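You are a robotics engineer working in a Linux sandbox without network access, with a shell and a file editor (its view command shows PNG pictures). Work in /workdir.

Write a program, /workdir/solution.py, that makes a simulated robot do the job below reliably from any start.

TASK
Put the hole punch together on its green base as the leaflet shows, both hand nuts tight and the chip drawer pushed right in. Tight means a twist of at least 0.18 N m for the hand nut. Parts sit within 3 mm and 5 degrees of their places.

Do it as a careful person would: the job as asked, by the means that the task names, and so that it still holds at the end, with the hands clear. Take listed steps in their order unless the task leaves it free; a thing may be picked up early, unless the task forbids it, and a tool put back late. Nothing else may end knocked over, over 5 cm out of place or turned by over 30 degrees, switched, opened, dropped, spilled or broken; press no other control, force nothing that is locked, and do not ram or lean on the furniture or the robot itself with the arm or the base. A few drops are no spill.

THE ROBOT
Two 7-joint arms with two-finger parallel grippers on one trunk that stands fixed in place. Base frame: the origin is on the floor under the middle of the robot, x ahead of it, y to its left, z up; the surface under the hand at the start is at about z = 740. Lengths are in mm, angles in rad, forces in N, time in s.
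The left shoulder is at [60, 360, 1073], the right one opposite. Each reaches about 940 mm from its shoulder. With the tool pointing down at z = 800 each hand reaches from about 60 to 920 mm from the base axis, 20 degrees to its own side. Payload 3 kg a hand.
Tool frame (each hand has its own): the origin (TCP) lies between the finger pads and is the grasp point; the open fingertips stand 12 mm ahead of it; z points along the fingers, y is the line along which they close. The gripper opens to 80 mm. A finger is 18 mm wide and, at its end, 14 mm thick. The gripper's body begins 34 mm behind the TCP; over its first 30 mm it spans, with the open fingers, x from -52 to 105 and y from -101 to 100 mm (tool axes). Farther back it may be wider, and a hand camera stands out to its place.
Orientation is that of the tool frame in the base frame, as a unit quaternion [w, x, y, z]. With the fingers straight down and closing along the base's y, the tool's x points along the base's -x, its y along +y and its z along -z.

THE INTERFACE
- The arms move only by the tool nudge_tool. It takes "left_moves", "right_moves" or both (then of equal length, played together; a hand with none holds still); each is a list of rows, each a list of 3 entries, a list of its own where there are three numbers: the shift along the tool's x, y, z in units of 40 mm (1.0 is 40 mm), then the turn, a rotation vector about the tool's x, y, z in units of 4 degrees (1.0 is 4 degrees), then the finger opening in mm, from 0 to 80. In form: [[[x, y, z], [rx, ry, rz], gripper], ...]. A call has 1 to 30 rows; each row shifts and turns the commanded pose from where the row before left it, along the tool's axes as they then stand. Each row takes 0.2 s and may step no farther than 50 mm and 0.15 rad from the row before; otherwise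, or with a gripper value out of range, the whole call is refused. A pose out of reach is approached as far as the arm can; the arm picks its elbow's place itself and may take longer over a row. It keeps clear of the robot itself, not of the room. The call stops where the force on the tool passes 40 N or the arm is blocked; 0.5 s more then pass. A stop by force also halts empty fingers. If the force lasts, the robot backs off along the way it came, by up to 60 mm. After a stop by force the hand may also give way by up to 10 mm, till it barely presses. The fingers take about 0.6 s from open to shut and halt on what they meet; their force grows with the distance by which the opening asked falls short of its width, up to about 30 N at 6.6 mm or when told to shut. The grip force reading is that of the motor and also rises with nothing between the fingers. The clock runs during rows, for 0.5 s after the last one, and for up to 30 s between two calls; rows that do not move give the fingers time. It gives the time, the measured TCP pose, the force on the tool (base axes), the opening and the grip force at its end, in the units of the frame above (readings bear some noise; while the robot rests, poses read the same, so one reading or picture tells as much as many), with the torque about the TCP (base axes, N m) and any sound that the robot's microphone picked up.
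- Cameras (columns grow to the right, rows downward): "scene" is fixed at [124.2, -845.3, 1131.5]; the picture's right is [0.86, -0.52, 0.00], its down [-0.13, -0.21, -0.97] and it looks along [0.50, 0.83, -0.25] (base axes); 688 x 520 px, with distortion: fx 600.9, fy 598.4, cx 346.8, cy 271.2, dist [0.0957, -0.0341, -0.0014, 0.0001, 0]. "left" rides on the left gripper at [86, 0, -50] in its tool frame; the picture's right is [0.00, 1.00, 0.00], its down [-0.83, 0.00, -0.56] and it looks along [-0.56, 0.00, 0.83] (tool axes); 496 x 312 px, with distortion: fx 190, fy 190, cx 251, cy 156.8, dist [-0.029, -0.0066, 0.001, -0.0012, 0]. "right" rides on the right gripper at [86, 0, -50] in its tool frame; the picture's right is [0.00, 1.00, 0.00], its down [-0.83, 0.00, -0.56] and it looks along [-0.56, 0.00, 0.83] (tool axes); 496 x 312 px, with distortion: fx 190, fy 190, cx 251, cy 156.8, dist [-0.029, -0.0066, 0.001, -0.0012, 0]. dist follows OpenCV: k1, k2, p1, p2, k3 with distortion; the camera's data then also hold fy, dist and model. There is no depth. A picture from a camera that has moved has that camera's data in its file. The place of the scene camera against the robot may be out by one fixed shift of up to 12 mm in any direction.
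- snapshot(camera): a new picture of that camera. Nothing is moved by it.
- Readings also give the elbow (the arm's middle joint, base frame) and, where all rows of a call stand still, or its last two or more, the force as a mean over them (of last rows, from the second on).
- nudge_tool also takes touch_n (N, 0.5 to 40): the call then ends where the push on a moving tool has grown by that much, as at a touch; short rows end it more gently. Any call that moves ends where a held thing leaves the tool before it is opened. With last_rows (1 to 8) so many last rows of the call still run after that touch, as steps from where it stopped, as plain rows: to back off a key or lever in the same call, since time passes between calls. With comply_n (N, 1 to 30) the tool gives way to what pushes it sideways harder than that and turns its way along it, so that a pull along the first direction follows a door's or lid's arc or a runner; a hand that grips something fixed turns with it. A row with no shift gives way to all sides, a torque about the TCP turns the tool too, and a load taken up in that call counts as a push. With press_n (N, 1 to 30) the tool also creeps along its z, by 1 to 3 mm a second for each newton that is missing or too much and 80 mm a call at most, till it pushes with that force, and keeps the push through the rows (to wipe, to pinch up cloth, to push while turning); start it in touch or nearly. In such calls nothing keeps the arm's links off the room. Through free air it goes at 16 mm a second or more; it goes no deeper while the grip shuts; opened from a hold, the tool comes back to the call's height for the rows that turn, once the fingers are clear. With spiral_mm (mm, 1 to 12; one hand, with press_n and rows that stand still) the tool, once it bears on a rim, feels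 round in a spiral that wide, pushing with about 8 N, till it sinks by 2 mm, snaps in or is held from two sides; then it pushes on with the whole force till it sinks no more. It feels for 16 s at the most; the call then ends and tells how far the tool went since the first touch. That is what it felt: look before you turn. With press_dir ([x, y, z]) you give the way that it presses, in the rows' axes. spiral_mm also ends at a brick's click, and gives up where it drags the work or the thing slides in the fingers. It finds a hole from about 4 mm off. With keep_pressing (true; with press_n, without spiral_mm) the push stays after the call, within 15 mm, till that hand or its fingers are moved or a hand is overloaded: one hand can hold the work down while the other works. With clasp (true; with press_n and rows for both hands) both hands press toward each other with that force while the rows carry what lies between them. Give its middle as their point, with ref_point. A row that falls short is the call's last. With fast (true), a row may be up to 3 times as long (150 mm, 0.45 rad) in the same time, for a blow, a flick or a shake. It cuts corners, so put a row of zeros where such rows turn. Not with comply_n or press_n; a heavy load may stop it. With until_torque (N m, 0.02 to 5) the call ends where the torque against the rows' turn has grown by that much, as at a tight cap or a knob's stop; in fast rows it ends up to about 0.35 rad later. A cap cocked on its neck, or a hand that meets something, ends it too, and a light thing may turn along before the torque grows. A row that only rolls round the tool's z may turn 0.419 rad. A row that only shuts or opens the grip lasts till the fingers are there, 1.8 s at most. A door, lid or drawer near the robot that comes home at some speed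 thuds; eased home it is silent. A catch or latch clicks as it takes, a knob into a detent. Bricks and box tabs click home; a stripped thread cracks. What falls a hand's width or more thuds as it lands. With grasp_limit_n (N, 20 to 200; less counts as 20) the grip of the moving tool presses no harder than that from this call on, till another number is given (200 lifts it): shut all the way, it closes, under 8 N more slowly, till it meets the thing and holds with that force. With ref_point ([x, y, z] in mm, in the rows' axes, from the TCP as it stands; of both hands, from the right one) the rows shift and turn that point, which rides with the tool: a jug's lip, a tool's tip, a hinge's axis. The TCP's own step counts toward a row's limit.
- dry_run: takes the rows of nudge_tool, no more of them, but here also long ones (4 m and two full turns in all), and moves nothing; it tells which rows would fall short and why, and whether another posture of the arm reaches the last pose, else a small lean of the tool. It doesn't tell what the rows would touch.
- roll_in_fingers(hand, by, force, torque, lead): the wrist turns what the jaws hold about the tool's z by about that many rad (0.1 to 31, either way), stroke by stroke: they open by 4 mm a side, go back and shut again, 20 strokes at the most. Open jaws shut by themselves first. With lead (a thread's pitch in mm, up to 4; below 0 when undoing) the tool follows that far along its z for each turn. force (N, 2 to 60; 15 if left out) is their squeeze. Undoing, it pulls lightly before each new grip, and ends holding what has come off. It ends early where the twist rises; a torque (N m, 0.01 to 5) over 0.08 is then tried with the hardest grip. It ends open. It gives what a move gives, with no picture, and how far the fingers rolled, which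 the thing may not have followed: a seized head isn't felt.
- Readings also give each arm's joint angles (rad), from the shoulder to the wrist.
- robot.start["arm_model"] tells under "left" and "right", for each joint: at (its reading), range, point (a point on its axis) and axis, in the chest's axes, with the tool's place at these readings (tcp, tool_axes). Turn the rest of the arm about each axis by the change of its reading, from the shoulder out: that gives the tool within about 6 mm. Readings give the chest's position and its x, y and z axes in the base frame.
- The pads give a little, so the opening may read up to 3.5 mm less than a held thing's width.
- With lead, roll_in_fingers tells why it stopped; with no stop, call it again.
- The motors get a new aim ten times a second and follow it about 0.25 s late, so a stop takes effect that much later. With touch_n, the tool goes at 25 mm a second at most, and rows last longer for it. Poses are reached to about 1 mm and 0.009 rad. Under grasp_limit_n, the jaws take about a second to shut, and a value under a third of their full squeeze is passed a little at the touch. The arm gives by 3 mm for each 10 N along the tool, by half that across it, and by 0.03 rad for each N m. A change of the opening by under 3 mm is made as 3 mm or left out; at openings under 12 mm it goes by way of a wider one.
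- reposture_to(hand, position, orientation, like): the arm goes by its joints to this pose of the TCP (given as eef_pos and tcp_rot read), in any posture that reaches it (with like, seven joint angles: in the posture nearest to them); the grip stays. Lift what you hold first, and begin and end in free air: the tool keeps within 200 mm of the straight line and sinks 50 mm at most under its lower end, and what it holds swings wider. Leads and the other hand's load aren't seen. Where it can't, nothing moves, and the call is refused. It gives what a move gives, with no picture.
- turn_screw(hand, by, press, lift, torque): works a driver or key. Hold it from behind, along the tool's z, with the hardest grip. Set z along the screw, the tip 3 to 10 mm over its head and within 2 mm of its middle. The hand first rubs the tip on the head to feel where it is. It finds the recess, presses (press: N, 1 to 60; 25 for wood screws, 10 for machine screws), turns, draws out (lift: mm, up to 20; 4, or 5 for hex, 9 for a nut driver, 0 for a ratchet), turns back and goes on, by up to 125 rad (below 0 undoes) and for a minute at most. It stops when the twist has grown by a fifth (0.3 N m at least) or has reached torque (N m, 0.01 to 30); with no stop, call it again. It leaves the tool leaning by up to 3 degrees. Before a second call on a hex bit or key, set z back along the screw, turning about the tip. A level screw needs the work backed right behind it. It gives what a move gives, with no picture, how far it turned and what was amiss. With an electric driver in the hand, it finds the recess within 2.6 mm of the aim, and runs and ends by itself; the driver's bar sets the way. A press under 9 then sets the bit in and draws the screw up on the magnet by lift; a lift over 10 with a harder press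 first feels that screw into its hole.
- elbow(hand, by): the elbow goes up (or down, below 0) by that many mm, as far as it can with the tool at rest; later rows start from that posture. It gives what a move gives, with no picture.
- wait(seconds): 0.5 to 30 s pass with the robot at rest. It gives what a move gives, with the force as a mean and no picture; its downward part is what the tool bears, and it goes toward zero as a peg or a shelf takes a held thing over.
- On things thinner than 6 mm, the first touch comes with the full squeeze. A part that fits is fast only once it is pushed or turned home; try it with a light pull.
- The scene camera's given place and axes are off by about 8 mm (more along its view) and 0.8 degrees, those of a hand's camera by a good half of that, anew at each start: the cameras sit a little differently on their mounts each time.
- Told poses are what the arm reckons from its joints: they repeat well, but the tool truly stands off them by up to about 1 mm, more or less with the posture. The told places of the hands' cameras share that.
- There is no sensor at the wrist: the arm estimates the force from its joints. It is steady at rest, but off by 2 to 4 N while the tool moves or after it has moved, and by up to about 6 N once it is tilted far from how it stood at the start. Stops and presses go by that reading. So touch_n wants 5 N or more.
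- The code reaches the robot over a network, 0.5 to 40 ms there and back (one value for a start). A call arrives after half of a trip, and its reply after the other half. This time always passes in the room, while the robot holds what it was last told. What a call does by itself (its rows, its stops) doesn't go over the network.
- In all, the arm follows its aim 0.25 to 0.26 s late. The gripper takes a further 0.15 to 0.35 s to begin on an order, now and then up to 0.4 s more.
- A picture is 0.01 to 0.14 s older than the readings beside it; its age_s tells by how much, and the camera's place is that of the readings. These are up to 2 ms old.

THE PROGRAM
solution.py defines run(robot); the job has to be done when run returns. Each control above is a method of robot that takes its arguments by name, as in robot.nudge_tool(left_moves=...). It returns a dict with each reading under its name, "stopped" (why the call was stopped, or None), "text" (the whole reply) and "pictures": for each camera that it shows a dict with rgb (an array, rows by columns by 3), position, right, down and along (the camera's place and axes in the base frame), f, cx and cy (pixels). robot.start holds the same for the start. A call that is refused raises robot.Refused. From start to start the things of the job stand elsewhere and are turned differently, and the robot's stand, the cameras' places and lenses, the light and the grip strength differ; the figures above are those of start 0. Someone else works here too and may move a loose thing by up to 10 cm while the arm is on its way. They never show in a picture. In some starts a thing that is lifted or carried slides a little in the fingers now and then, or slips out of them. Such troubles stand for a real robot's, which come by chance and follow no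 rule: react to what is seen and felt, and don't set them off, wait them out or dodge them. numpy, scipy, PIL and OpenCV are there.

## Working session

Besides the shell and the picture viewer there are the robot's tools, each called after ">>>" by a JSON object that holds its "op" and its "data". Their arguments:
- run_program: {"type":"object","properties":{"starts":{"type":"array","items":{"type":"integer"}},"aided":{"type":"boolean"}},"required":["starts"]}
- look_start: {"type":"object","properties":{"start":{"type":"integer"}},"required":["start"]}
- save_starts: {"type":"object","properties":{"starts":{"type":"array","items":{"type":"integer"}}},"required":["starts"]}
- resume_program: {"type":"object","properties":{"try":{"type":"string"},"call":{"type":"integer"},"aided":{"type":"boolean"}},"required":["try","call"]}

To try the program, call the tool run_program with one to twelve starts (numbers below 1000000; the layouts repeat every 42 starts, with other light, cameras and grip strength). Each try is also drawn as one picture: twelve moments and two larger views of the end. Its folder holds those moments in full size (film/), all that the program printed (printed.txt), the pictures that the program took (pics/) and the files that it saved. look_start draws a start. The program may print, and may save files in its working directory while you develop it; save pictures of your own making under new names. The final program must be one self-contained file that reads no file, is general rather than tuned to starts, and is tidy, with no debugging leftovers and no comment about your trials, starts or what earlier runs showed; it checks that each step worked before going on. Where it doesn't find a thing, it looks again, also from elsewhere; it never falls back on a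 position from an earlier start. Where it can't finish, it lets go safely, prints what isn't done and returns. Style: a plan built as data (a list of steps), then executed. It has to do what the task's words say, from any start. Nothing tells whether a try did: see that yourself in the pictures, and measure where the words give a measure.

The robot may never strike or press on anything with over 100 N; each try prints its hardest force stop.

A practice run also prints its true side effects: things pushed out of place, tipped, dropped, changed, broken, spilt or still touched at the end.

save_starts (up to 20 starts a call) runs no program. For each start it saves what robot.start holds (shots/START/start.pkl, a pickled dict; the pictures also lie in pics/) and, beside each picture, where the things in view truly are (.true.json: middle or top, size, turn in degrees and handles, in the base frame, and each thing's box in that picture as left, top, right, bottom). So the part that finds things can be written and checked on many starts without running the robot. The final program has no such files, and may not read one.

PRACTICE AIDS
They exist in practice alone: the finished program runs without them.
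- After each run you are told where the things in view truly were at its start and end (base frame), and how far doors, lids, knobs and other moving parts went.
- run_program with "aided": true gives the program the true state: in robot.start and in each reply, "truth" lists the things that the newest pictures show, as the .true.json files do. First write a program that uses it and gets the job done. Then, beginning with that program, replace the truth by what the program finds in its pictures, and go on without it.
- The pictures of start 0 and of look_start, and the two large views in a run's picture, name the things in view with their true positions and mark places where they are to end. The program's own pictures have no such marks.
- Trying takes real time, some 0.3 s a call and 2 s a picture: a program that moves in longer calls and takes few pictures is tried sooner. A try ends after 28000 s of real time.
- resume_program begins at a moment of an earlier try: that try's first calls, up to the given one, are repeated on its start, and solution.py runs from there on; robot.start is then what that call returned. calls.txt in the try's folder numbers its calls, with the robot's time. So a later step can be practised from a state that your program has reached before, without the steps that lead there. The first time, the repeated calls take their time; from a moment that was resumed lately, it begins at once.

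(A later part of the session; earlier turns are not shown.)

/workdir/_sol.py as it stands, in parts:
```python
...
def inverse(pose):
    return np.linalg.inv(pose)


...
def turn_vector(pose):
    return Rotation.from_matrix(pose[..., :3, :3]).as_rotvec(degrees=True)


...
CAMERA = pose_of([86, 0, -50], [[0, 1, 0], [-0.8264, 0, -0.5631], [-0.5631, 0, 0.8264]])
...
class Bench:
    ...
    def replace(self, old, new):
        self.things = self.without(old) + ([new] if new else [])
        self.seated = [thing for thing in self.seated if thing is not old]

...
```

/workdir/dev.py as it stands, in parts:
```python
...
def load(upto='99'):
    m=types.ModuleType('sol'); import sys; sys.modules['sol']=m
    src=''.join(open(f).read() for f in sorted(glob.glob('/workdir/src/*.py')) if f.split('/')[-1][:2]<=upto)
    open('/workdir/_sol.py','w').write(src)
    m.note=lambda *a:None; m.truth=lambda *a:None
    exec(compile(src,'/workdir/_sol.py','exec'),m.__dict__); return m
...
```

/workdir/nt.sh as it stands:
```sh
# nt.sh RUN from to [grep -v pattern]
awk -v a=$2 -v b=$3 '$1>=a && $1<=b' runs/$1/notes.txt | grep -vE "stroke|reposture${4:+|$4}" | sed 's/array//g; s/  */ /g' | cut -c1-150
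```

```bash
cd /workdir && cat rv.py look.py; cat src/30_camera.py; python - <<'E'
import pickle
for r,i in (('031_start9',499),('031_start41',647),('031_start10',430)):
    L=pickle.load(open(f'runs/{r}/log.pkl','rb'))
    for j in range(i-2,i+3):
        if 'spiral_mm' in L[j][1]: print(r,j,L[j][2]['text'][:700]); print()
E
```

```text
from vis import *
import re,os
globals().update({k:v for k,v in S.__dict__.items() if k[0]!='_'})
class Run:
    def __init__(s,name):
        s.d='runs/'+name; s.L=dev.readlog(s.d); r=R(); r.start=s.L[0][2]
        for side in SIDES:
            if side not in r.start['pictures']: r.start['pictures'][side]=next(x[2]['pictures'][x[1]['camera']] for x in s.L if x[0]=='snapshot')
        s.H={k:Hand(r,k) for k in SIDES}
        for k,c in pickle.load(open(s.d+'/cal.pkl','rb')).items(): s.H[k].offset,s.H[k].mount,s.H[k].table_tint=c
        s.states=sorted(int(f[6:-4]) for f in os.listdir(s.d) if f.startswith('state_'))
        s.notes=[(int(l.split()[0]),l) for l in open(s.d+'/notes.txt') if l[0].isdigit()]
    def view(s,i):
        while s.L[i][0]!='snapshot': i-=1
        c=s.L[i][1]['camera']; h=s.H[c]
        h.width=next(x[2][c+'_width'] for x in s.L[i::-1] if c+'_width' in x[2])
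        return View(s.L[i][2]['pictures'][c],h)
    def job(s,i):
        st=pickle.load(open(s.d+'/state_%d.pkl'%max(n for n in s.states if n<=i),'rb')); j=Job(list(s.H.values()))
        for n,p,seated,so in st['things']:
            t=Thing(KIND.get(n) or Kind(n,[Solid(*x) for x in so],pitch=30),p); j.things.append(t)
            if seated: j.seated.append(t)
            if n=='base': j.base=t
        return j
    def true(s,i): return s.L[i][2].get('truth',[])
    def hovers(s,kind):
        out=[]
        for (n,l),(m,k) in zip(s.notes,s.notes[1:]):
            if 'MOVE '+kind in l:
                m=next(m for m,k in s.notes if m>n and 'refit' in k)
                p=np.array(re.search(r'\[(.*?)\]',l)[1].split(),float); j=s.job(n)
                t=min([t for t in j.things if t.kind.name==kind],key=lambda t:np.linalg.norm(t.middle-p)); out.append((m,t,j.without(t)))
        return out
    def held(s,kind):
        """(call, estimated middle, truth) at each line-up's end"""
        out=[]; cur=None
        for (n,l),(m,k) in zip(s.notes,s.notes[1:]):
            if 'MOVE' in l: cur=l
            if 'TRUE' in l and 'insert' in k and 'MOVE '+kind in cur:
                a,b=re.findall(r'\[(.*?)\]',l)[:2]; out.append((n,np.array(b.split(),float),np.array(a.split(','),float),float(l.split()[-1])))
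        return out
import sys,os,dev,numpy as np,cv2
if os.path.exists('v/a.png'): os.remove('v/a.png')
ims=[]
for a in sys.argv[1:]:
    if a in 'zf': mode=a; continue
    if '_' in a: L=dev.readlog('runs/'+a); continue
    i=int(a)
    while L[i][0]!='snapshot': i-=1
    n,k,r=L[i]; p=r['pictures'][k['camera']]['rgb']
    if mode=='z': p=cv2.resize(p[90:230,181:321],None,fx=2.5,fy=2.5,interpolation=cv2.INTER_CUBIC)
    else: p=p.copy()
    cv2.putText(p,str(i),(4,16),0,.6,(255,0,255),2); ims.append(p)
dev.tile(ims,4 if mode=='z' else 3,'v/a.png')


# ---------------------------------------------------------------- pictures

CAMERA = pose_of([86, 0, -50], [[0, 1, 0], [-0.8264, 0, -0.5631], [-0.5631, 0, 0.8264]])

# Colours as ranges of the logarithms of red / green, blue / green and brightness, against the table's.
COLOURS = {
    "table": [(-0.04, 0.045), (-0.06, 0.048), (-1.0, 0.5)],
    "green": [(-0.5, -0.15), (-0.08, 0.14), (-2, 0.4)],
    "steel": [(-0.14, 0.05), (0.048, 0.23), (-0.85, 1)],
    "slate": [(-0.14, 0.01), (0.07, 0.25), (-1.5, -0.15)],
    "black": [(-0.13, 0.06), (0.02, 0.23), (-3, -0.25)],
    "red": [(0.28, 1.5), (-0.03, 0.24), (-2, 0.5)],
    "blue": [(-0.6, -0.07), (0.27, 0.9), (-2, 0.5)],
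    "yellow": [(-0.08, 0.25), (-1.5, -0.245), (-2, 1)],
    "wood": [(0.075, 0.28), (-0.245, -0.03), (-1.4, 0.4)],
}


def likeness(tint, colour):
    """From 0 to 1: how well each tint goes with a colour."""
    low, high = np.array(COLOURS[colour], np.float32).T
    within = np.minimum(tint - low, high - tint) / np.float32([0.04, 0.04, 0.3])
    return np.clip(0.5 + np.minimum(np.minimum(within[..., 0], within[..., 1]), within[..., 2]), 0, 1)


def tints(rgb):
    logs = np.log(rgb.astype(np.float32) + 6)
    return np.stack([logs[..., 0] - logs[..., 1], logs[..., 2] - logs[..., 1], logs.mean(axis=-1)], axis=-1)


def commonest(values, widths):
    """The densest spot of a cloud of values."""
    middle = np.median(values, axis=0)
    for scale in (5, 3, 2, 1, 1, 1):
        weights = np.exp(-0.5 * (((values - middle) / (scale * np.array(widths))) ** 2).sum(axis=1)) + 1e-12
        middle = weights @ values / weights.sum()
    return middle


def sample(image, pixels):
    """The image's values at pixels given as rows by columns by 2."""
    return cv2.remap(image, pixels.astype(np.float32), None, cv2.INTER_LINEAR, borderMode=cv2.BORDER_REPLICATE)


class View:
    """One picture of a hand camera, with the pose of the tool that took it."""

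    def __init__(self, picture, hand):
        self.hand, self.width = hand, hand.width
        self.rgb = cv2.GaussianBlur(picture["rgb"].astype(np.float32), None, 0.6)
        self.told = pose_of(picture["position"], [picture[k] for k in ("right", "down", "along")]) @ inverse(CAMERA)
        self.lens = np.array([[picture["f"], 0, picture["cx"] - 0.5],
                              [0, picture.get("fy", picture["f"]), picture["cy"] - 0.5], [0, 0, 1]])
        self.distortion = np.array(picture["dist"], float)
        self.maps = {}

    @property
    def tool(self):
        return self.hand.offset @ self.told

    @property
    def camera(self):
        return self.tool @ self.hand.mount

    def pixels(self, local):
        """The pixels of points in the camera's frame."""
        x, y = local[..., 0], local[..., 1]
        depth = np.maximum(local[..., 2], np.hypot(x, y) / 2)
        x, y = x / depth, y / depth
        k1, k2, p1, p2 = self.distortion[:4].tolist()
        (fx, _, cx), (_, fy, cy) = self.lens[:2].tolist()
        r2 = x * x + y * y
        radial = 1 + k1 * r2 + k2 * r2 * r2
        return np.stack([cx + fx * (x * radial + 2 * p1 * x * y + p2 * (r2 + 2 * x * x)),
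                         cy + fy * (y * radial + 2 * p2 * x * y + p1 * (r2 + 2 * y * y))], axis=-1)

    def project(self, points):
        return self.pixels(apply(inverse(self.camera), points))

    def rays(self, pixels):
        flat = cv2.undistortPoints(np.reshape(pixels, (-1, 1, 2)).astype(float), self.lens, self.distortion)[:, 0]
        return unit(np.c_[flat, np.ones(len(flat))] @ self.camera[:3, :3].T)

    def at_height(self, pixels, height):
        rays, eye = self.rays(pixels), self.camera[:3, 3]
        return eye + rays * ((height - eye[2]) / np.minimum(rays[:, 2], -1e-3))[:, None]

    def tints(self):
        """Each pixel's tint against that of the table around it."""
        if "tints" not in self.maps:
            tint = (tints(self.rgb) - self.hand.table_tint).astype(np.float32)
            coarse = np.ascontiguousarray(tint[2::4, 2::4])
            bare = likeness(coarse, "table")[..., None] ** 2 * self.open_pixels()[2::4, 2::4, None]
            around = cv2.GaussianBlur(np.dstack([coarse * bare, bare]), None, 8)
            self.maps["tints"] = tint - cv2.resize(around[..., :3] / (around[..., 3:] + 0.08), tint.shape[1::-1])
        return self.maps["tints"]

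    def likeness(self, colour):
        if colour not in self.maps:
            self.maps[colour] = likeness(self.tints(), colour)
        return self.maps[colour]

    def shades(self):
        """Brightness, two colour differences and the likeness to steel: edges are looked for in these."""
        if "shades" not in self.maps:
            red, blue, light = self.hand.table_tint
            balanced = self.rgb / np.exp(light + np.array([red, 0, blue]) - (red + blue) / 3)
            mixed = balanced @ [[0.33, 1.5, 0], [0.33, -1.5, -1.5], [0.33, 0, 1.5]]
            steel = 0.25 * cv2.GaussianBlur(self.likeness("steel"), None, 0.7)
            self.maps["shades"] = np.dstack([mixed, steel]).astype(np.float32)
        return self.maps["shades"]

    def open_pixels(self):
        """1 where the picture shows the room, 0 at its border and on the gripper."""
        if "open" not in self.maps:
            to_camera = inverse(self.hand.mount)
            mask = np.zeros(self.rgb.shape[:2], np.float32)
            mask[2:min(len(mask) - 2, int(self.pixels(apply(to_camera, [19, 70, -34]))[1])), 2:-2] = 1
            for side, sections in itertools.product((-1, 1), itertools.pairwise(FINGER_SECTIONS)):
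                corners = [(x, side * (self.width / 2 + y), z) for z, depth, *ys in sections for x in (-depth, depth) for y in ys]
                outline = cv2.convexHull(self.pixels(apply(to_camera, corners)).astype(np.float32))
                cv2.fillConvexPoly(mask, np.round(outline).astype(np.int32), 0)
            self.maps["open"] = cv2.erode(mask, np.ones((3, 3)))
        return self.maps["open"]

    def shows(self, pixels):
        return sample(self.open_pixels(), pixels.reshape(len(pixels), -1, 2)).reshape(pixels.shape[:-1]) > 0.5


# z, half the depth, and from where to where a finger stands out beyond half the opening
FINGER_SECTIONS = [(11.2, 9, 0.5, 14), (-5.5, 9, 0.5, 16), (-23, 11, 9, 27), (-38, 11, 0, 27)]
031_start9 499 time: 1262.1
left_eef_pos: [670.1, 105.1, 820.5]
left_tcp_rot: [0.301, 0.639, 0.643, -0.296]
left_wrist_force: [1.6, -1.2, 9.7]
left_mean force: [-0.31, -2.29, 9.17]
left_ft_torque: [0.4, -0.08, 0.07]
left_width: 12.6
left_grip_force: 24.9
left_joint angles: [-0.218, 0.785, 0.536, 1.841, 0.906, 0.635, -2.176]
left_elbow: [336.0, 378.0, 1246.1]
right_eef_pos: [379.5, -478.9, 1079.6]
right_tcp_rot: [-0.002, -0.002, 1.0, 0.001]
right_wrist_force: [1.9, -1.3, 1.6]
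right_mean force: [1.2, -0.17, 0.29]
right_ft_torque: [0.04, 0.27, -0.02]
right_width: 25.5
right_grip_force: 0.1
right_joint angles: [-0.393, -0.665, 0.033, 2.667, 0.023, 1.141, -0.38]
right_elbow: [-58.9, -307.9, 1373.0]
left joints 

031_start41 647 time: 1458.5
left_eef_pos: [379.3, 481.1, 1076.0]
left_tcp_rot: [0.003, 0.001, 1.0, -0.002]
left_wrist_force: [-1.0, 0.5, 0.6]
left_mean force: [-0.67, 0.27, -0.06]
left_ft_torque: [-0.04, -0.15, 0.08]
left_width: 80.0
left_grip_force: 0.1
left_joint angles: [-0.22, -0.67, -0.133, 2.677, -0.086, 1.126, -0.29]
left_elbow: [-71.1, 342.0, 1371.0]
right_eef_pos: [661.6, 83.5, 817.5]
right_tcp_rot: [0.366, 0.029, 0.93, 0.0]
right_wrist_force: [3.6, 1.9, 4.9]
right_mean force: [1.63, -0.33, 5.39]
right_ft_torque: [0.23, -0.05, -0.06]
right_width: 12.4
right_grip_force: 30.2
right_joint angles: [1.002, 0.881, -0.442, 1.642, -0.984, 0.236, 1.784]
right_elbow: [246.1, -132.8, 1216.0]
right joints all
```

```bash
cd /workdir && python - <<'E'
import pickle,glob
for r in sorted(glob.glob('runs/031_*/log.pkl')):
    L=pickle.load(open(r,'rb'))
    for j in range(len(L)):
        if 'spiral_mm' in L[j][1]:
            t=L[j][2]['text'].split('\n'); print(r[5:-8],j,[l[:230] for l in t if not l.startswith(('left','right','time','chest','truth'))][:2], '%.0f s'%(L[j][2]['time']-L[j-1][2]['time']))
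E
```

```text
031_start1 182 ['the right tool went since the first touch: [-0.6, -0.5, -4.7]', 'stopped in row 1 (right hand): it sank and bears again, or is held from two sides; the commanded pose is now the measured one'] 5 s
031_start10 434 ['the left tool went since the first touch: [-1.1, 2.7, -2.2]'] 19 s
031_start2 415 ['the left tool went since the first touch: [1.5, 0.6, -13.9]', 'stopped in row 1 (left hand): it sank and bears again, or is held from two sides; the commanded pose is now the measured one'] 6 s
031_start2 441 ['the right tool went since the first touch: [-0.9, -0.5, -13.3]', 'stopped in row 1 (right hand): it sank and bears again, or is held from two sides; the commanded pose is now the measured one'] 5 s
031_start27 363 ['the left tool went since the first touch: [-2.0, 2.7, -4.6]', 'stopped in row 1 (left hand): it sank and bears again, or is held from two sides; the commanded pose is now the measured one'] 11 s
031_start29 319 ['the right tool went since the first touch: [0.1, -1.4, -0.1]', 'stopped in row 1 (right hand): it sank and bears again, or is held from two sides; the commanded pose is now the measured one'] 8 s
031_start29 352 ['the right tool went since the first touch: [-0.1, -0.1, -4.7]', 'stopped in row 1 (right hand): it sank and bears again, or is held from two sides; the commanded pose is now the measured one'] 10 s
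031_start29 374 ['the right tool went since the first touch: [-0.5, -0.5, -13.4]', 'stopped in row 1 (right hand): it sank and bears again, or is held from two sides; the commanded pose is now the measured one'] 4 s
031_start41 61 ['the right tool went since the first touch: [-0.5, -0.8, 0.2]', 'stopped in row 1 (right hand): it sank and bears again, or is held from two sides; the commanded pose is now the measured one'] 7 s
031_start41 260 ['the right tool went since the first touch: [-1.0, -1.0, -5.1]', 'stopped in row 1 (right hand): it sank and bears again, or is held from two sides; the commanded pose is now the measured one'] 3 s
031_start41 266 ['the right tool went since the first touch: [-1.2, -1.1, -5.5]', 'stopped in row 1 (right hand): it sank and bears again, or is held from two sides; the commanded pose is now the measured one'] 3 s
031_start41 571 ['the right tool went since the first touch: [-1.2, -1.6, -1.5]'] 17 s
031_start41 647 ['the right tool went since the first touch: [-0.2, -0.5, -4.4]'] 18 s
031_start41 699 ['the right tool went since the first touch: [-1.2, 2.4, -11.5]', 'stopped in row 1 (right hand): it sank and bears again, or is held from two sides; the commanded pose is now the measured one'] 5 s
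031_start41 717 ['the left tool went since the first touch: [-2.0, -0.3, -14.6]', 'stopped in row 1 (left hand): it sank and bears again, or is held from two sides; the commanded pose is now the measured one'] 8 s
031_start5 63 ['the right tool went since the first touch: [-0.2, -0.4, 0.5]', 'stops so far: 1, the hardest at 40 N'] 8 s
031_start5 607 ['the right tool went since the first touch: [-0.2, 0.2, -14.3]', 'stops so far: 1, the hardest at 40 N'] 6 s
031_start6 339 ['the right tool went since the first touch: [-0.4, 1.1, -4.3]', 'stopped in row 1 (right hand): it sank and bears again, or is held from two sides; the commanded pose is now the measured one'] 8 s
031_start9 483 ['the right tool went since the first touch: [-0.9, 1.2, -14.1]', 'stopped in row 1 (right hand): it sank and bears again, or is held from two sides; the commanded pose is now the measured one'] 4 s
031_start9 499 ['the left tool went since the first touch: [0.2, -1.0, -6.0]'] 18 s
```

```bash
cd /workdir && cat > bias.py <<'E'
import sys,glob,re,pickle,numpy as np
from scipy.spatial.transform import Rotation
np.set_printoptions(precision=2,suppress=True,linewidth=200)
def vec(s): return np.array(s.replace(',',' ').split(),float)
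rows={}
for d in sorted(g for p in sys.argv[2:] for g in glob.glob('runs/'+p+'_*')):
    try: L=pickle.load(open(d+'/log.pkl','rb'))
    except Exception: continue
    N=[l for l in open(d+'/notes.txt') if l[0].isdigit()]
    for l,k in zip(N,N[1:]):
        n=int(l.split()[0])
        if 'MOVE' in l: cur=l; side='left' if ' left ' in l else 'right'; first=None
        if 'in hand' in l: ih=vec(re.findall(r'\[(.*?)\]',l)[0]); sup=float(l.split()[3])
        if 'correction' in l: co=vec(re.findall(r'\[(.*?)\]',l)[0])
        if ' off ' in l: off=vec(re.findall(r'\[(.*?)\]',l)[0])
        if 'TRUE' in l and 'insert' in k and 'MOVE '+sys.argv[1] in cur:
            t,e=map(vec,re.findall(r'\[(.*?)\]',l)[:2])
            r=next(x[2] for x in L[n::-1] if side+'_tcp_rot' in x[2]); w,x,y,z=r[side+'_tcp_rot']; R=Rotation.from_quat([x,y,z,w]).as_matrix()
            s=R[:,1]*[1,1,0]; s/=np.linalg.norm(s); a=R[:,0]*[1,1,0]; a/=np.linalg.norm(a)
            B=np.array([a,s,[0,0,1]]); pitch=np.degrees(np.arccos(-R[2,2]))
            row=np.r_[B@(t-e),B@co,B@off,ih,pitch,float(k.split()[2]),float(l.split()[-1])]
            rows.setdefault(pitch>20,[]).append(row)
            print(d[5:],n,side[0],'T-e',row[:3].round(1),'corr',row[3:6].round(1),'off',row[6:9].round(1),'hand',ih,'p%.0f'%pitch,'->',k.split()[2],'t',l.split()[-1])
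for k,v in rows.items():
    v=np.array(v); v=v[np.abs(v[:,0])<3]; print(k,len(v),'\n median',np.median(v,axis=0),'\n mean',v.mean(0),'\n sd',v.std(0))
    for i in (0,1): print('  axis',i,'sd T-e',v[:,i].std().round(2),'sd T-e+corr',(v[:,i]+v[:,3+i]).std().round(2),'half',(v[:,i]+v[:,3+i]/2).std().round(2))
E
python bias.py pin 031 028; python bias.py spring 031 028 | tail -12
```

```text
028_start14 413 r T-e [-0.9 -0.6  0.7] corr [ 0.3  0.7 -0.7] off [ 0.3 -0.4 -0.5] hand [0.8 0.8 0.8] p49 -> 0 t 1
028_start14 430 l T-e [-0.8  0.1  0.5] corr [-1.3  0.1  0. ] off [0.  0.5 0. ] hand [-0.1 -0.5 -0.1] p49 -> 0 t 0
028_start14 448 l T-e [-0.7  0.3 -1. ] corr [-0.8 -0.4  0. ] off [ 0.6 -0.   0.4] hand [0.8 0.1 0.8] p42 -> 0 t 1
028_start14 473 r T-e [ 1.1 -0.1 15.1] corr [-0.2  0.6 -0.4] off [-0.2  0.4  0.1] hand [ 1.5 -0.   1.4] p42 -> 0 t 23
028_start22 461 l T-e [-0.9  0.5  0.4] corr [-1.2 -0.3 -0.4] off [0.3 0.3 0.5] hand [0.2 0.7 0.3] p49 -> 0 t 1
028_start22 480 r T-e [ 0.1 -0.2  0.2] corr [ 0.1 -0.1 -0.6] off [-0.1  0.5  0.1] hand [-0.2 -0.6 -0.1] p49 -> 0 t 0
028_start22 496 r T-e [-0.9  0.5  1. ] corr [ 0.4 -1.  -0.3] off [0.4 0.  0.2] hand [ 0.3 -0.2  0.4] p42 -> 0 t 1
028_start22 519 l T-e [-2.   0.6  1. ] corr [-0.4 -0.2 -0.2] off [-0.1  0.1 -0.7] hand [ 0.6 -0.7  0.7] p49 -> 0 t 1
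031_start1 405 r T-e [-0.1 -0.3  0.6] corr [-0.1  0.8 -0.9] off [-0.3 -0.1 -0.7] hand [-0.7 -0.5 -0.8] p42 -> 33.0 t 1
031_start1 424 l T-e [-0.7 -0.1  0. ] corr [-1.6  0.1 -0.9] off [ 0.2  0.  -0.2] hand [ 0.3 -0.2  0.4] p34 -> 18.7 t 0
031_start10 369 r T-e [-0.5 -0.3  0.5] corr [ 0.4 -0.2 -0.6] off [ 0.3 -0.  -0.4] hand [ 0.1 -0.3  0.1] p34 -> 32.6 t 1
031_start10 396 l T-e [-1.6  0.2 -0.4] corr [-0.9  0.2 -0.1] off [ 0.5 -0.3 -0.8] hand [-0.7  0.7 -0.7] p34 -> 34.8 t 1
031_start10 413 r T-e [-0.5 -1.1  2.2] corr [ 0.3 -0.3 -0.9] off [-0.1  0.2 -0.1] hand [ 1.3 -0.4  1.2] p49 -> 33.6 t 1
031_start10 432 l T-e [-0.8  0.3  0. ] corr [-1.7  0.5 -0.6] off [ 0.4 -0.3  0. ] hand [0.4 0.7 0.5] p63 -> 31.0 t 1
031_start10 455 l T-e [-1.7  0.7  0.4] corr [-1.2  0.  -0.7] off [-0.3  0.4  0.3] hand [ 0.5 -0.9  0.5] p63 -> 34.3 t 0
031_start2 413 l T-e [-1.3  0.2  1.2] corr [-0.  -0.7 -0.5] off [ 0.2 -0.2  0.4] hand [-0.2 -0.1 -0.2] p42 -> 31.2 t 2
031_start2 439 r T-e [-0.3 -0.5 -0.4] corr [-1.6  0.2 -0.1] off [-0.3 -0.1  0.2] hand [-0.1 -0.9 -0. ] p34 -> 30.0 t 0
031_start2 454 r T-e [-0.3  0.2  1.4] corr [-0.7  0.2 -0.6] off [ 0.6 -0.3  0.5] hand [0.8 0.1 0.9] p49 -> 33.2 t 1
031_start2 475 l T-e [-1.4 -0.4  2. ] corr [-0.7 -0.2 -0.3] off [0.4 0.1 0.3] hand [1.6 0.8 1.6] p49 -> 35.0 t 0
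031_start27 385 r T-e [-1.2 -0.3  2.2] corr [-0.1 -0.8 -0.4] off [-0.1 -0.2 -0.5] hand [ 1.4 -0.3  1.4] p34 -> 33.9 t 1
031_start27 403 r T-e [-0.4 -0.4  0.3] corr [ 0.3 -0.3 -0.3] off [ 0.3 -0.2 -0.4] hand [0.7 0.8 0.7] p34 -> 33.7 t 0
031_start27 422 l T-e [-1.5  1.3  3.4] corr [-0.8  0.2 -0.1] off [-0.6  0.  -0.1] hand [ 3.  -0.2  1.7] p50 -> 8.0 t 2
031_start27 448 l T-e [-0.9  0.7  1.1] corr [-0.8 -0.2 -0.1] off [-0.4 -0.6 -0.4] hand [0.4 0.7 0.5] p49 -> 34.1 t 0
031_start29 372 r T-e [-0.7 -0.4  0.2] corr [-1.5 -0.  -0.1] off [ 0.6 -0.3 -0.3] hand [0.3 0.  0.3] p34 -> 30.7 t 1
031_start29 388 l T-e [-0.9  0.1  0.2] corr [-0.3  0.1 -0.3] off [-0.1 -0.1  0.5] hand [-0.4 -0.3 -0.4] p34 -> 34.5 t 1
031_start29 406 l T-e [ 0.1 -0.1  0.5] corr [-0.5  0.2 -0.3] off [-0.2  0.1 -0.2] hand [ 0.9 -0.7  1. ] p49 -> 33.8 t 1
031_start29 423 r T-e [-0.4 -0.4  1.7] corr [-0.4 -0.3 -0.6] off [-0.1  0.5  0.7] hand [ 1.1 -0.1  1.3] p49 -> 33.4 t 1
031_start41 619 r T-e [-7.1  0.3  2.3] corr [ 0.2 -0.4 -0.8] off [0.3 0.2 0.2] hand [-0.2  0.  -0.2] p43 -> 24.9 t 0
031_start41 645 r T-e [1.  0.6 1.4] corr [-0.  -0.3 -1. ] off [ 0.1 -0.4  0. ] hand [-1.2 -0.7 -1.3] p42 -> 30.7 t 0
031_start41 697 r T-e [0.  0.  5.5] corr [-1.4 -0.  -1.2] off [0.3 0.2 0. ] hand [ 0.8 -0.1  0.9] p34 -> 30.2 t 0
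031_start41 715 l T-e [-0.6 -0.6  0.2] corr [-1.3  0.1 -0.7] off [0.4 0.4 0.2] hand [0.4 0.  0.4] p34 -> 30.7 t 0
031_start41 732 l T-e [-0.8 -0.2  0.7] corr [-1.1  0.2 -0.4] off [-0.7 -0.1  0. ] hand [ 0.5 -0.5  0.5] p49 -> 34.1 t 0
031_start5 534 r T-e [-0.9 -0.7  1.2] corr [ 1.3 -0.9  0.1] off [-0.4  0.5 -0.1] hand [0.2 1.6 0.2] p42 -> 5.4 t 3
031_start5 560 r T-e [-1.2 -0.6  3.4] corr [ 1.1 -0.6 -0.1] off [ 0.  -0.1 -0.1] hand [3.1 1.2 1. ] p43 -> 8.0 t 4
031_start5 587 l T-e [-1.5 -0.7  0.6] corr [ 1.2 -0.3 -0.3] off [-0.1  0.2 -0.1] hand [ 1.  -0.8  1. ] p42 -> 35.3 t 1
031_start5 605 r T-e [-0.4 -0.9  0.2] corr [-1.5  0.7 -0.1] off [ 0.1 -0.2 -0.3] hand [0.1 1.3 0.2] p34 -> 30.7 t 0
031_start5 622 l T-e [-0.5 -0.1  1. ] corr [-1.3 -0.8 -0.1] off [ 0.2  0.1 -0.4] hand [1.5 0.1 1.4] p49 -> 34.7 t 1
031_start5 641 l T-e [-2.  -1.2  3.4] corr [ 0.5  0.1 -0.4] off [ 0.4  0.1 -0.3] hand [1.2 0.1 1.3] p34 -> 34.4 t 1
031_start6 378 l T-e [-1.6  0.7  0.4] corr [ 0.3 -0.1 -0.1] off [-0.   0.6 -0.1] hand [0.7 0.3 0.8] p34 -> 34.2 t 0
031_start6 395 r T-e [-0.  -0.6  0.1] corr [-0.5  0.3 -0.1] off [ 0.1 -0.3  0.6] hand [ 0.2 -0.3  0.3] p34 -> 33.8 t 0
031_start6 416 l T-e [-1.8  0.7  1. ] corr [-0.4 -0.  -0.5] off [0.1 0.6 0.2] hand [ 0.   0.4 -0.1] p49 -> 5.4 t 0
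031_start6 442 l T-e [-2.3  0.3  0.7] corr [ 0.   0.1 -0.3] off [-0.4 -0.   0. ] hand [0.3 0.6 0.3] p49 -> 34.2 t 0
031_start6 461 r T-e [-0.4 -0.7 -0.2] corr [-0.5  0.  -0.3] off [-0.2 -0.4  0.1] hand [0.4 0.2 0.4] p42 -> 34.0 t 1
031_start9 443 r T-e [-0.5  2.1  0. ] corr [ 0.2 -0.4 -0.2] off [ 0.4  0.3 -0.6] hand [ 0.6 -1.4  0.6] p42 -> 33.1 t 1
031_start9 462 l T-e [-1.8 -0.3  0.8] corr [ 0.  -0.3 -0.1] off [-0.1 -0.3  0.4] hand [0.3 0.9 0.3] p34 -> 34.1 t 0
031_start9 481 r T-e [-0.8  0.2  0.6] corr [-0.2  0.3 -0.7] off [ 0.4  0.1 -0.5] hand [-0.1  0.3 -0.1] p49 -> 30.6 t 1
031_start9 497 l T-e [-1.2  0.1  1. ] corr [-1.3 -0.1 -0.5] off [0.2 0.2 0.1] hand [ 1.2 -0.3  1.3] p49 -> 31.5 t 0
031_start9 522 l T-e [-1.2 -0.2  0.9] corr [-0.2 -0.3 -0.6] off [ 0.6 -0.4 -0.1] hand [ 0.5 -0.3  0.6] p49 -> 34.3 t 1
True 47 
 median [-0.8  -0.1   0.7  -0.4  -0.01 -0.3   0.09  0.    0.    0.4  -0.1   0.5  42.35 32.6   1.  ] 
 mean [-0.82 -0.03  1.23 -0.42 -0.08 -0.4   0.07  0.02 -0.04  0.56  0.02  0.51 43.32 24.87  1.21] 
 sd [ 0.71  0.61  2.34  0.76  0.41  0.3   0.33  0.3   0.36  0.79  0.63  0.63  7.62 13.58  3.31]
  axis 0 sd T-e 0.71 sd T-e+corr 0.97 half 0.76
  axis 1 sd T-e 0.61 sd T-e+corr 0.7 half 0.62Traceback (most recent call last):
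  File "/workdir/bias.py", line 21, in <module>
    row=np.r_[B@(t-e),B@co,B@off,ih,pitch,float(k.split()[2]),float(l.split()[-1])]
                                          ~~~~~^^^^^^^^^^^^^^
ValueError: could not convert string to float: 'feel'
```

```bash
cd /workdir && python look.py z 031_start27 385 403 422 448 031_start5 534 560 641 031_start9 443 031_start41 619 697 031_start1 424 031_start6 416
```

```text
(no output)
```

View /workdir/v/a.png

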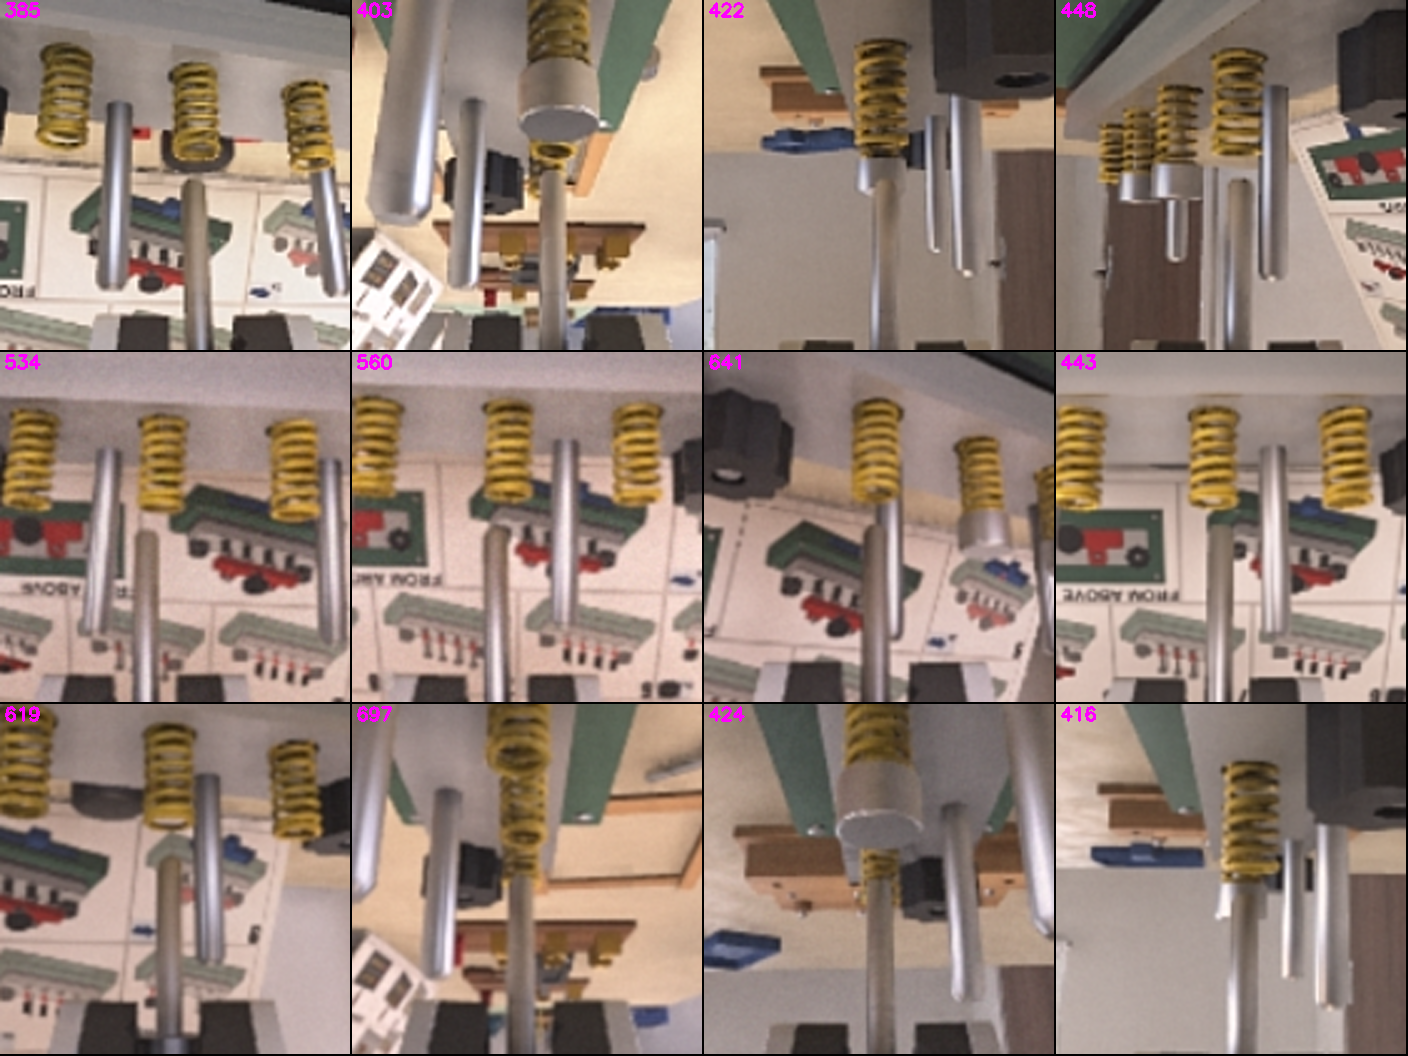

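```bash
cd /workdir && python - <<'E'
import glob,re,numpy as np
for d in sorted(glob.glob('runs/031_*')+glob.glob('runs/028_*')):
    try: N=[l for l in open(d+'/notes.txt') if l[0].isdigit()]
    except: continue
    out=[];first=False;n=0
    for l in N:
        if 'MOVE' in l: cur=l.split()[2]; first=True; n+=1
        if 'LOST' in l: out.append('%s:LOST %s'%(l.split()[0],cur))
        if 'in hand' in l and first:
            first=False
            a,b=[np.array(x.split(),float) for x in re.findall(r'\[(.*?)\]',l)[:2]]
            if cur!='pin' and (np.abs(a).max()>1.6 or np.abs(b).max()>2): out.append('%s:%s %s %s %s'%(l.split()[0],cur,l.split()[3],a,b))
    print(d[5:],n,'moves;',' | '.join(out))
E
```

```text
028_start1 20 moves; 259:hand 0.17 [-1.9 -0.  -0.3] [  0.8 -11.1   0.1] | 321:hand 0.19 [-3.2 -0.8  1.2] [ 0.6 -0.9  0.2]
028_start11 25 moves; 121:guide 0.53 [1.6 0.3 1.3] [-0.9  2.9 -0.1] | 497:spring 0.23 [-0.1 -2.  -0.3] [ 0.5  0.  -0.4]
028_start14 18 moves; 333:spring 0.34 [-1.   0.   0.4] [-0.1 -2.3  0. ] | 385:spring 0.33 [-2.7 -0.2  1.6] [ 0.  -3.2 -0. ]
028_start17 14 moves; 
028_start22 22 moves; 337:spring 0.81 [-1.7  0.1  0.7] [-0.1 -4.4 -0. ] | 403:spring 0.73 [-0.8 -0.1  0.1] [-0.1 -3.  -0. ]
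028_start5 18 moves; 
031_start0 0 moves; 
031_start1 16 moves; 85:LOST spacer
031_start10 19 moves; 
031_start2 21 moves; 130:LOST pin
031_start27 17 moves; 
031_start29 18 moves; 464:chip 0.74 [-2.7  0.  -0.6] [-0.  -3.   0.3]
031_start41 34 moves; 57:spacer 0.45 [-1.4  0.2 -2. ] [ 0.3 -0.1 -0.2] | 110:LOST pin | 155:guide 0.61 [0.6 0.  3.4] [ 0.3 -0.4  0. ] | 179:hand 0.30 [-1.5  0.2 -2.1] [-0.3  0.   0.2] | 202:hand 0.37 [-1.5  0.4 -2. ] [-0.7 -0.1  0.5] | 229:hand 0.36 [-1.5  0.5 -2. ] [-0.5  0.   0.3] | 256:hand 0.31 [-1.5  0.1 -2.1] [ 0.  -0.1 -0. ] | 281:hand 0.36 [-1.5  0.2 -2. ] [-0.1  0.   0.1] | 306:hand 0.27 [-1.6  0.3 -2.1] [-0.2 -0.1  0.1] | 347:hand 0.43 [-2.1  0.4 -1.7] [-0.3  0.1  0.1] | 567:spring 0.38 [-2.2  0.2 -2. ] [-0.2 -1.7  0.1] | 667:LOST pin | 682:LOST pin
031_start5 22 moves; 418:LOST spring | 493:LOST spring | 538:LOST pin
031_start6 20 moves; 
031_start7 0 moves; 
031_start8 0 moves; 
031_start9 22 moves; 
```

```bash
cd /workdir && sh nt.sh 031_start41 0 262 "found|sits|refit|width|at grip" | head -120; python - <<'E'
from rv import *
import glob
for d in sorted(glob.glob('runs/031_*/cal.pkl')):
    c=pickle.load(open(d,'rb')); print(d[5:-8],*[(s[0],c[s][0][:3,3].round(1),(inverse(CAMERA)@c[s][1])[:3,3].round(1),turn_vector(inverse(CAMERA)@c[s][1]).round(1)) for s in c])
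E
```

```text
0 STEP find the base and the parts
4 travel True [536.2 78.8 885.8] [533.8 79.5 883.6]
6 travel True [669.4 98. 884.8] [666.1 99.5 884. ]
8 travel True [686.5 79.8 875.8] [684.2 79.6 872.7]
16 travel True [ 566.8 -331.1 914.2] [ 563.8 -330.5 913.6]
18 travel True [ 771.4 -296.3 916.4] [ 768.1 -296.4 915.8]
20 travel True [ 381.5 -483.3 1080.5] [ 380. -480. 1080.]
34 base [679.9 99.3 740. ] -90.08806378806781 0.49460999657465715
34 STEP lay the die plate over the studs
34 MOVE die plate fit left [616. 256. 750.8] -> [679.9 99.3 768. ] w 44 52.0 56.0 cost 2 2 0
42 in hand 0.74 [0.3 0.1 1.3] [-0.6 -1.4 0.1]
42 correction 0.84 [ 0. -0. -0.]
42 off [ 0.1 0.9 -2.1] 1.5
44 in hand 0.73 [0.3 0.1 1.3] [-0.5 -1.5 0.1]
44 correction 0.82 [ 0.1 -0. -0. ]
44 off [-0.5 0.1 0.1] 0.1
44 TRUE [680.0, 100.0, 817.0] est [680.5 99.2 816.9] yaw -90.0 tilt 0
45 insert 43.0 of 41.8 [ -1.2 0.3 -43. ] [-0.6 -0.8 -3.2] 
48 TRUE [680.0, 100.0, 771.0] est [679.9 99.3 771. ] yaw -90.0 tilt 0
48 STEP drop a spacer on each stud
48 MOVE spacer fit right [ 656.6 -147.1 758.6] -> [691.8 21.3 774. ] w 20 32.0 32.0 cost 0 1 0
50 travel True [ 656.1 -146.7 810.2] [ 656.6 -147.1 807.1]
57 in hand 0.45 [-1.4 0.2 -2. ] [ 0.3 -0.1 -0.2]
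57 correction 0.44 [ 1. -0.1 0.2]
57 off [-0.2 0.9 0.5] 0.3
59 in hand 0.52 [-1.4 0.2 -2. ] [ 0.1 -0. -0.1]
59 correction 0.42 [0.7 0.1 0.2]
59 off [0.3 0.3 0.2] 0.2
59 TRUE [692.0, 24.0, 817.0] est [692.2 21.1 816.5] yaw -39.0 tilt 0
60 insert 3.2 of 35.8 [-0.1 1.4 -3.2] [-0.6 -1.1 -0.5] the force on the tool changed by as much as was asked; the 
61 feel 32.8 [ -1.3 1. -32.8] [1.2 0.4 1.5] it sank and bears again, or is held from two sides; the com
64 TRUE [692.0, 22.0, 776.0] est [691.8 21.3 776.5] yaw -51.0 tilt 0
64 MOVE spacer fit left [ 612.2 -142.2 758.6] -> [692.1 177.3 774. ] w 20 32.0 32.0 cost 0 2 0
73 in hand 0.72 [ 0.8 -0.1 1.2] [-0.1 -0.1 0.1]
73 correction 0.61 [ 0.3 -0.5 0.3]
73 off [ 0.2 -1.2 1.8] 0.2
75 in hand 0.56 [ 0.8 -0.1 1.2] [ 0. -0.1 -0. ]
75 correction 0.64 [ 0.1 -0.7 0.4]
75 off [-0.2 0.2 -0.4] 0.3
75 TRUE [692.0, 177.0, 817.0] est [692.4 176.4 817.3] yaw -129.0 tilt 0
76 insert 37.2 of 35.8 [ -0.8 0.3 -37.2] [ 0.9 0.8 -0.2] 
79 TRUE [692.0, 177.0, 776.0] est [692.1 177.3 776.5] yaw -129.0 tilt 0
79 STEP move parts away that the punch would shut in
79 MOVE spring lift left [731.6 25.1 752.9] -> [479.8 -0.4 739.9] w 12 24.0 24.0 cost 2 1 0
90 TRUE [480.0, 1.0, 753.0] est [480.1 0.3 752.9] yaw 15.0 tilt 0
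90 MOVE pin lift right [814. -12.2 745.3] -> [508.6 61.8 742.7] w 50 58.0 62.0 cost 4 3 0
91 travel True [ 377.6 478.1 1080.7] [ 380. 480. 1080.]
102 TRUE [530.0, 53.0, 745.0] est [529.1 50.7 745.3] yaw 59.0 tilt 84
102 MOVE pin fit left [575.4 124.2 745.3] -> [408.6 37.4 742.7] w 14 26.0 26.0 cost 0 0 0
103 travel True [ 378.6 -477.6 1082.2] [ 380. -480. 1080.]
110 LOST pin [545.8 126.7 795.1] 0.0 stopped in row 5 (left hand): the held thing left the tool; the commanded pose i
110 travel False stopped in row 5 (left hand): the held thing left the tool; the commanded pose is now the measured one [545.8 126.7 795.1] [447. 59.5
111 look_around [544.9 126.6 837.3]
117 MOVE pin lift left [733.6 151.3 745.3] -> [417.5 -29.1 742.7] w 9 21.0 21.0 cost 4 3 0
121 no longer clear
121 MOVE pin lift left [566.2 115.7 745.4] -> [408.5 -38.1 742.7] w 14 26.0 26.0 cost 0 0 0
123 look_around [566.2 115.7 745.4]
131 MOVE pin lift left [566.3 116.4 745.4] -> [408.5 -38.1 742.7] w 14 26.0 26.0 cost 0 0 0
144 TRUE [433.0, -48.0, 745.0] est [432.5 -47.1 745.3] yaw 60.0 tilt 84
144 STEP set the guide block on the spacers
144 MOVE guide block fit left [553.3 380.5 779.5] -> [679.9 99.3 779. ] w 44 56.0 56.0 cost 0 0 4
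155 in hand 0.61 [0.6 0. 3.4] [ 0.3 -0.4 0. ]
155 correction 0.75 [ 0.5 -0. 0. ]
155 off [-1.1 -0.4 3.7] 0.4
157 in hand 0.59 [ 0.6 -0. 3.4] [ 0.3 -0.5 0. ]
157 correction 0.78 [ 0.6 -0. 0. ]
157 off [-0.5 -0.4 0.1] 0.2
157 TRUE [680.0, 100.0, 849.0] est [680.6 99.6 849.2] yaw -90.0 tilt 0
158 insert 36.0 of 35.0 [ -1.2 0.1 -36. ] [-1. 0.2 -2.8] 
161 TRUE [679.0, 99.0, 814.0] est [679.9 99.3 814. ] yaw -90.0 tilt 2
161 STEP start a hand nut on each stud
161 MOVE hand nut fit right [ 700.6 -151.9 755.9] -> [691.8 21.3 804. ] w 30 42.0 42.0 cost 0 0 0
162 travel True [ 377. 477.6 1081.3] [ 380. 480. 1080.]
164 look_around [ 700.6 -151.9 755.9]
165 travel True [ 699.3 -149. 909.8] [ 700.7 -151.9 907.7]
167 travel True [ 737.9 -158.2 892.4] [ 735.6 -157.2 890. ]
169 travel True [ 736.5 -143.6 892. ] [ 735.6 -146.6 890. ]
170 MOVE hand nut fit right [ 725.2 -120.9 756. ] -> [691.8 21.3 804. ] w 30 42.0 42.0 cost 0 0 0
172 travel True [ 725.9 -124.8 811.5] [ 725.2 -120.9 808. ]
179 in hand 0.30 [-1.5 0.2 -2.1] [-0.3 0. 0.2]
179 correction 0.50 [0.8 0.2 0.1]
179 off [ 1. 1.4 -1. ] 0.3
181 in hand 0.27 [-1.5 0.3 -2.1] [-0.3 0. 0.2]
181 correction 0.42 [0.9 0. 0.2]
181 off [ 0.4 -0.6 0.3] 0.3
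181 TRUE [691.0, 25.0, 821.0] est [692.4 21.8 821.9] yaw -153.0 tilt 0
182 insert 0.5 of 10.0 [-0.6 2.4 -0.5] [-0.3 1.7 2.6] the force on the tool changed by as much as was asked; the 
184 in hand 0.26 [-0. 0.1 -0. ] [-0.4 0. 0.3]
184 correction 0.36 [ 0.8 -0.1 0.1]
184 off [ 0.1 -0.8 2.4] 0.7
186 in hand 0.30 [-0. 0.2 -0. ] [-0.5 0. 0.3]
186 correction 0.47 [0.8 0.2 0.2]
186 off [-0.2 0.4 -0.6] 0.2
186 TRUE [692.0, 25.0, 822.0] est [692.8 21.1 822.8] yaw -153.0 tilt 1
187 insert 1.5 of 10.0 [-0.5 2.2 -1.5] [-0.5 -0.1 1.2] the force on the tool changed by as much as was asked; the 
188 get rid
194 TRUE [555.0, -24.0, 748.0] est [555.4 -26.1 748. ] yaw -167.0 tilt 0
194 MOVE hand nut fit right [555.4 -26.1 748. ] -> [691.8 21.3 804. ] w 30 42.0 42.0 cost 0 0 0
202 in hand 0.37 [-1.5 0.4 -2. ] [-0.7 -0.1 0.5]
202 correction 0.15 [1. 0.1 0.2]
202 off [-0.1 0.6 0.9] 0.9
204 in hand 0.40 [-1.5 0.4 -2. ] [-0.7 -0.1 0.5]
204 correction 0.21 [-1.4 0.8 0.2]
204 off [-2.1 0.6 0.3] 0.1
206 off [-0.3 -0.3 -0.1] 0.4
206 TRUE [689.0, 25.0, 822.0] est [690.6 22.5 822.3] yaw -126.0 tilt 0
207 insert 1.1 of 10.0 [-1.7 1.8 -1.1] [0.2 0. 1.2] the force on the tool changed by as much as was asked; the 
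209 in hand 0.37 [-0.1 0.1 -0. ] [-0.5 -0. 0.3]
209 correction 0.17 [-1.2 0.9 0.2]
209 off [-0.5 -0.7 1.9] 0.7
211 in hand 0.38 [-0.1 0.2 -0. ] [-0.6 -0.1 0.4]
211 correction 0.24 [-1.8 0.9 0.2]
211 off [-0.5 0.9 -0.1] 0.1
213 off [ 0.3 -0.1 0.3] 0.1
213 TRUE [688.0, 25.0, 822.0] est [689.8 22.3 821.9] yaw -126.0 tilt 1
214 insert 0.8 of 10.0 [-1.6 1.7 -0.8] [-1.1 -0.6 2.1] the force on the tool changed by as much as was asked; the 
215 get rid
221 TRUE [555.0, -25.0, 748.0] est [554.6 -27.5 748. ] yaw -170.0 tilt 0
221 MOVE hand nut fit right [554.6 -27.5 748. ] -> [691.8 21.3 804. ] w 30 42.0 42.0 cost 0 0 0
229 in hand 0.36 [-1.5 0.5 -2. ] [-0.5 0. 0.3]
031_start1 ('l', array([ 0.9,  0. , -0.2]), array([-0.3,  2.3,  6.1]), array([0.1, 0.1, 0.6])) ('r', array([-0.9, -0. ,  0.3]), array([ 2.1,  5. , -2.4]), array([-0.5, -0.1,  0.2]))
031_start10 ('l', array([-0.4, -0.3,  0.1]), array([ 2.6, -0.6,  2.7]), array([-0.5,  0.2, -0.1])) ('r', array([0.4, 0.3, 0.6]), array([-2. ,  0.6, -0.8]), array([-0.3, -0. , -0.3]))
031_start2 ('l', array([ 0.3, -0.4, -1.4]), array([ 0. ,  1.5, -3.9]), array([-0.4,  0.7, -0.2])) ('r', array([-0.3,  0.4,  0.8]), array([-6.7,  2.1, 10.6]), array([ 0.2, -0.8, -0.4]))
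031_start27 ('l', array([ 0.4, -0.4, -0.7]), array([-1.5, -4.2,  0.9]), array([-0.2,  0.1, -0.2])) ('r', array([-0.4,  0.4,  0.5]), array([-5.1,  2.3,  2.9]), array([ 0.2, -0.1, -0.1]))
031_start29 ('l', array([ 0.7,  0.1, -0.7]), array([0.8, 0.1, 0.5]), array([-0.1,  0.2, -0.4])) ('r', array([-0.7, -0.1,  0.1]), array([ 4.5, -0.5,  5.7]), array([0.3, 0. , 0.2]))
031_start41 ('l', array([-0.1,  0.7,  0.6]), array([-3.1,  2. ,  3.9]), array([-0.3,  0.2, -0.2])) ('r', array([ 0.1, -0.7,  2.2]), array([2. , 4.9, 3.6]), array([-0.6, -0.4, -0. ]))
031_start5 ('l', array([-0.4,  0.8, -0.4]), array([0.5, 4.1, 6.2]), array([ 0.1, -0. , -0.3])) ('r', array([ 0.4, -0.8,  0.4]), array([ 6. , -1.8, -1.5]), array([-0.5,  0.1, -0.1]))
031_start6 ('l', array([-0.4, -0.7, -0.8]), array([-3. , -4. ,  5.1]), array([ 0.1,  0.3, -0.5])) ('r', array([0.4, 0.7, 0.3]), array([-0.4, -0.7, -3. ]), array([-0.1,  0.4,  0.1]))
031_start9 ('l', array([ 0.3,  0.6, -1.1]), array([-3.5,  1.9,  8.6]), array([ 0.1,  0.3, -0.3])) ('r', array([-0.3, -0.6,  0.1]), array([ 3.3, -0.9,  0.8]), array([ 0. , -0.3,  0.1]))
```

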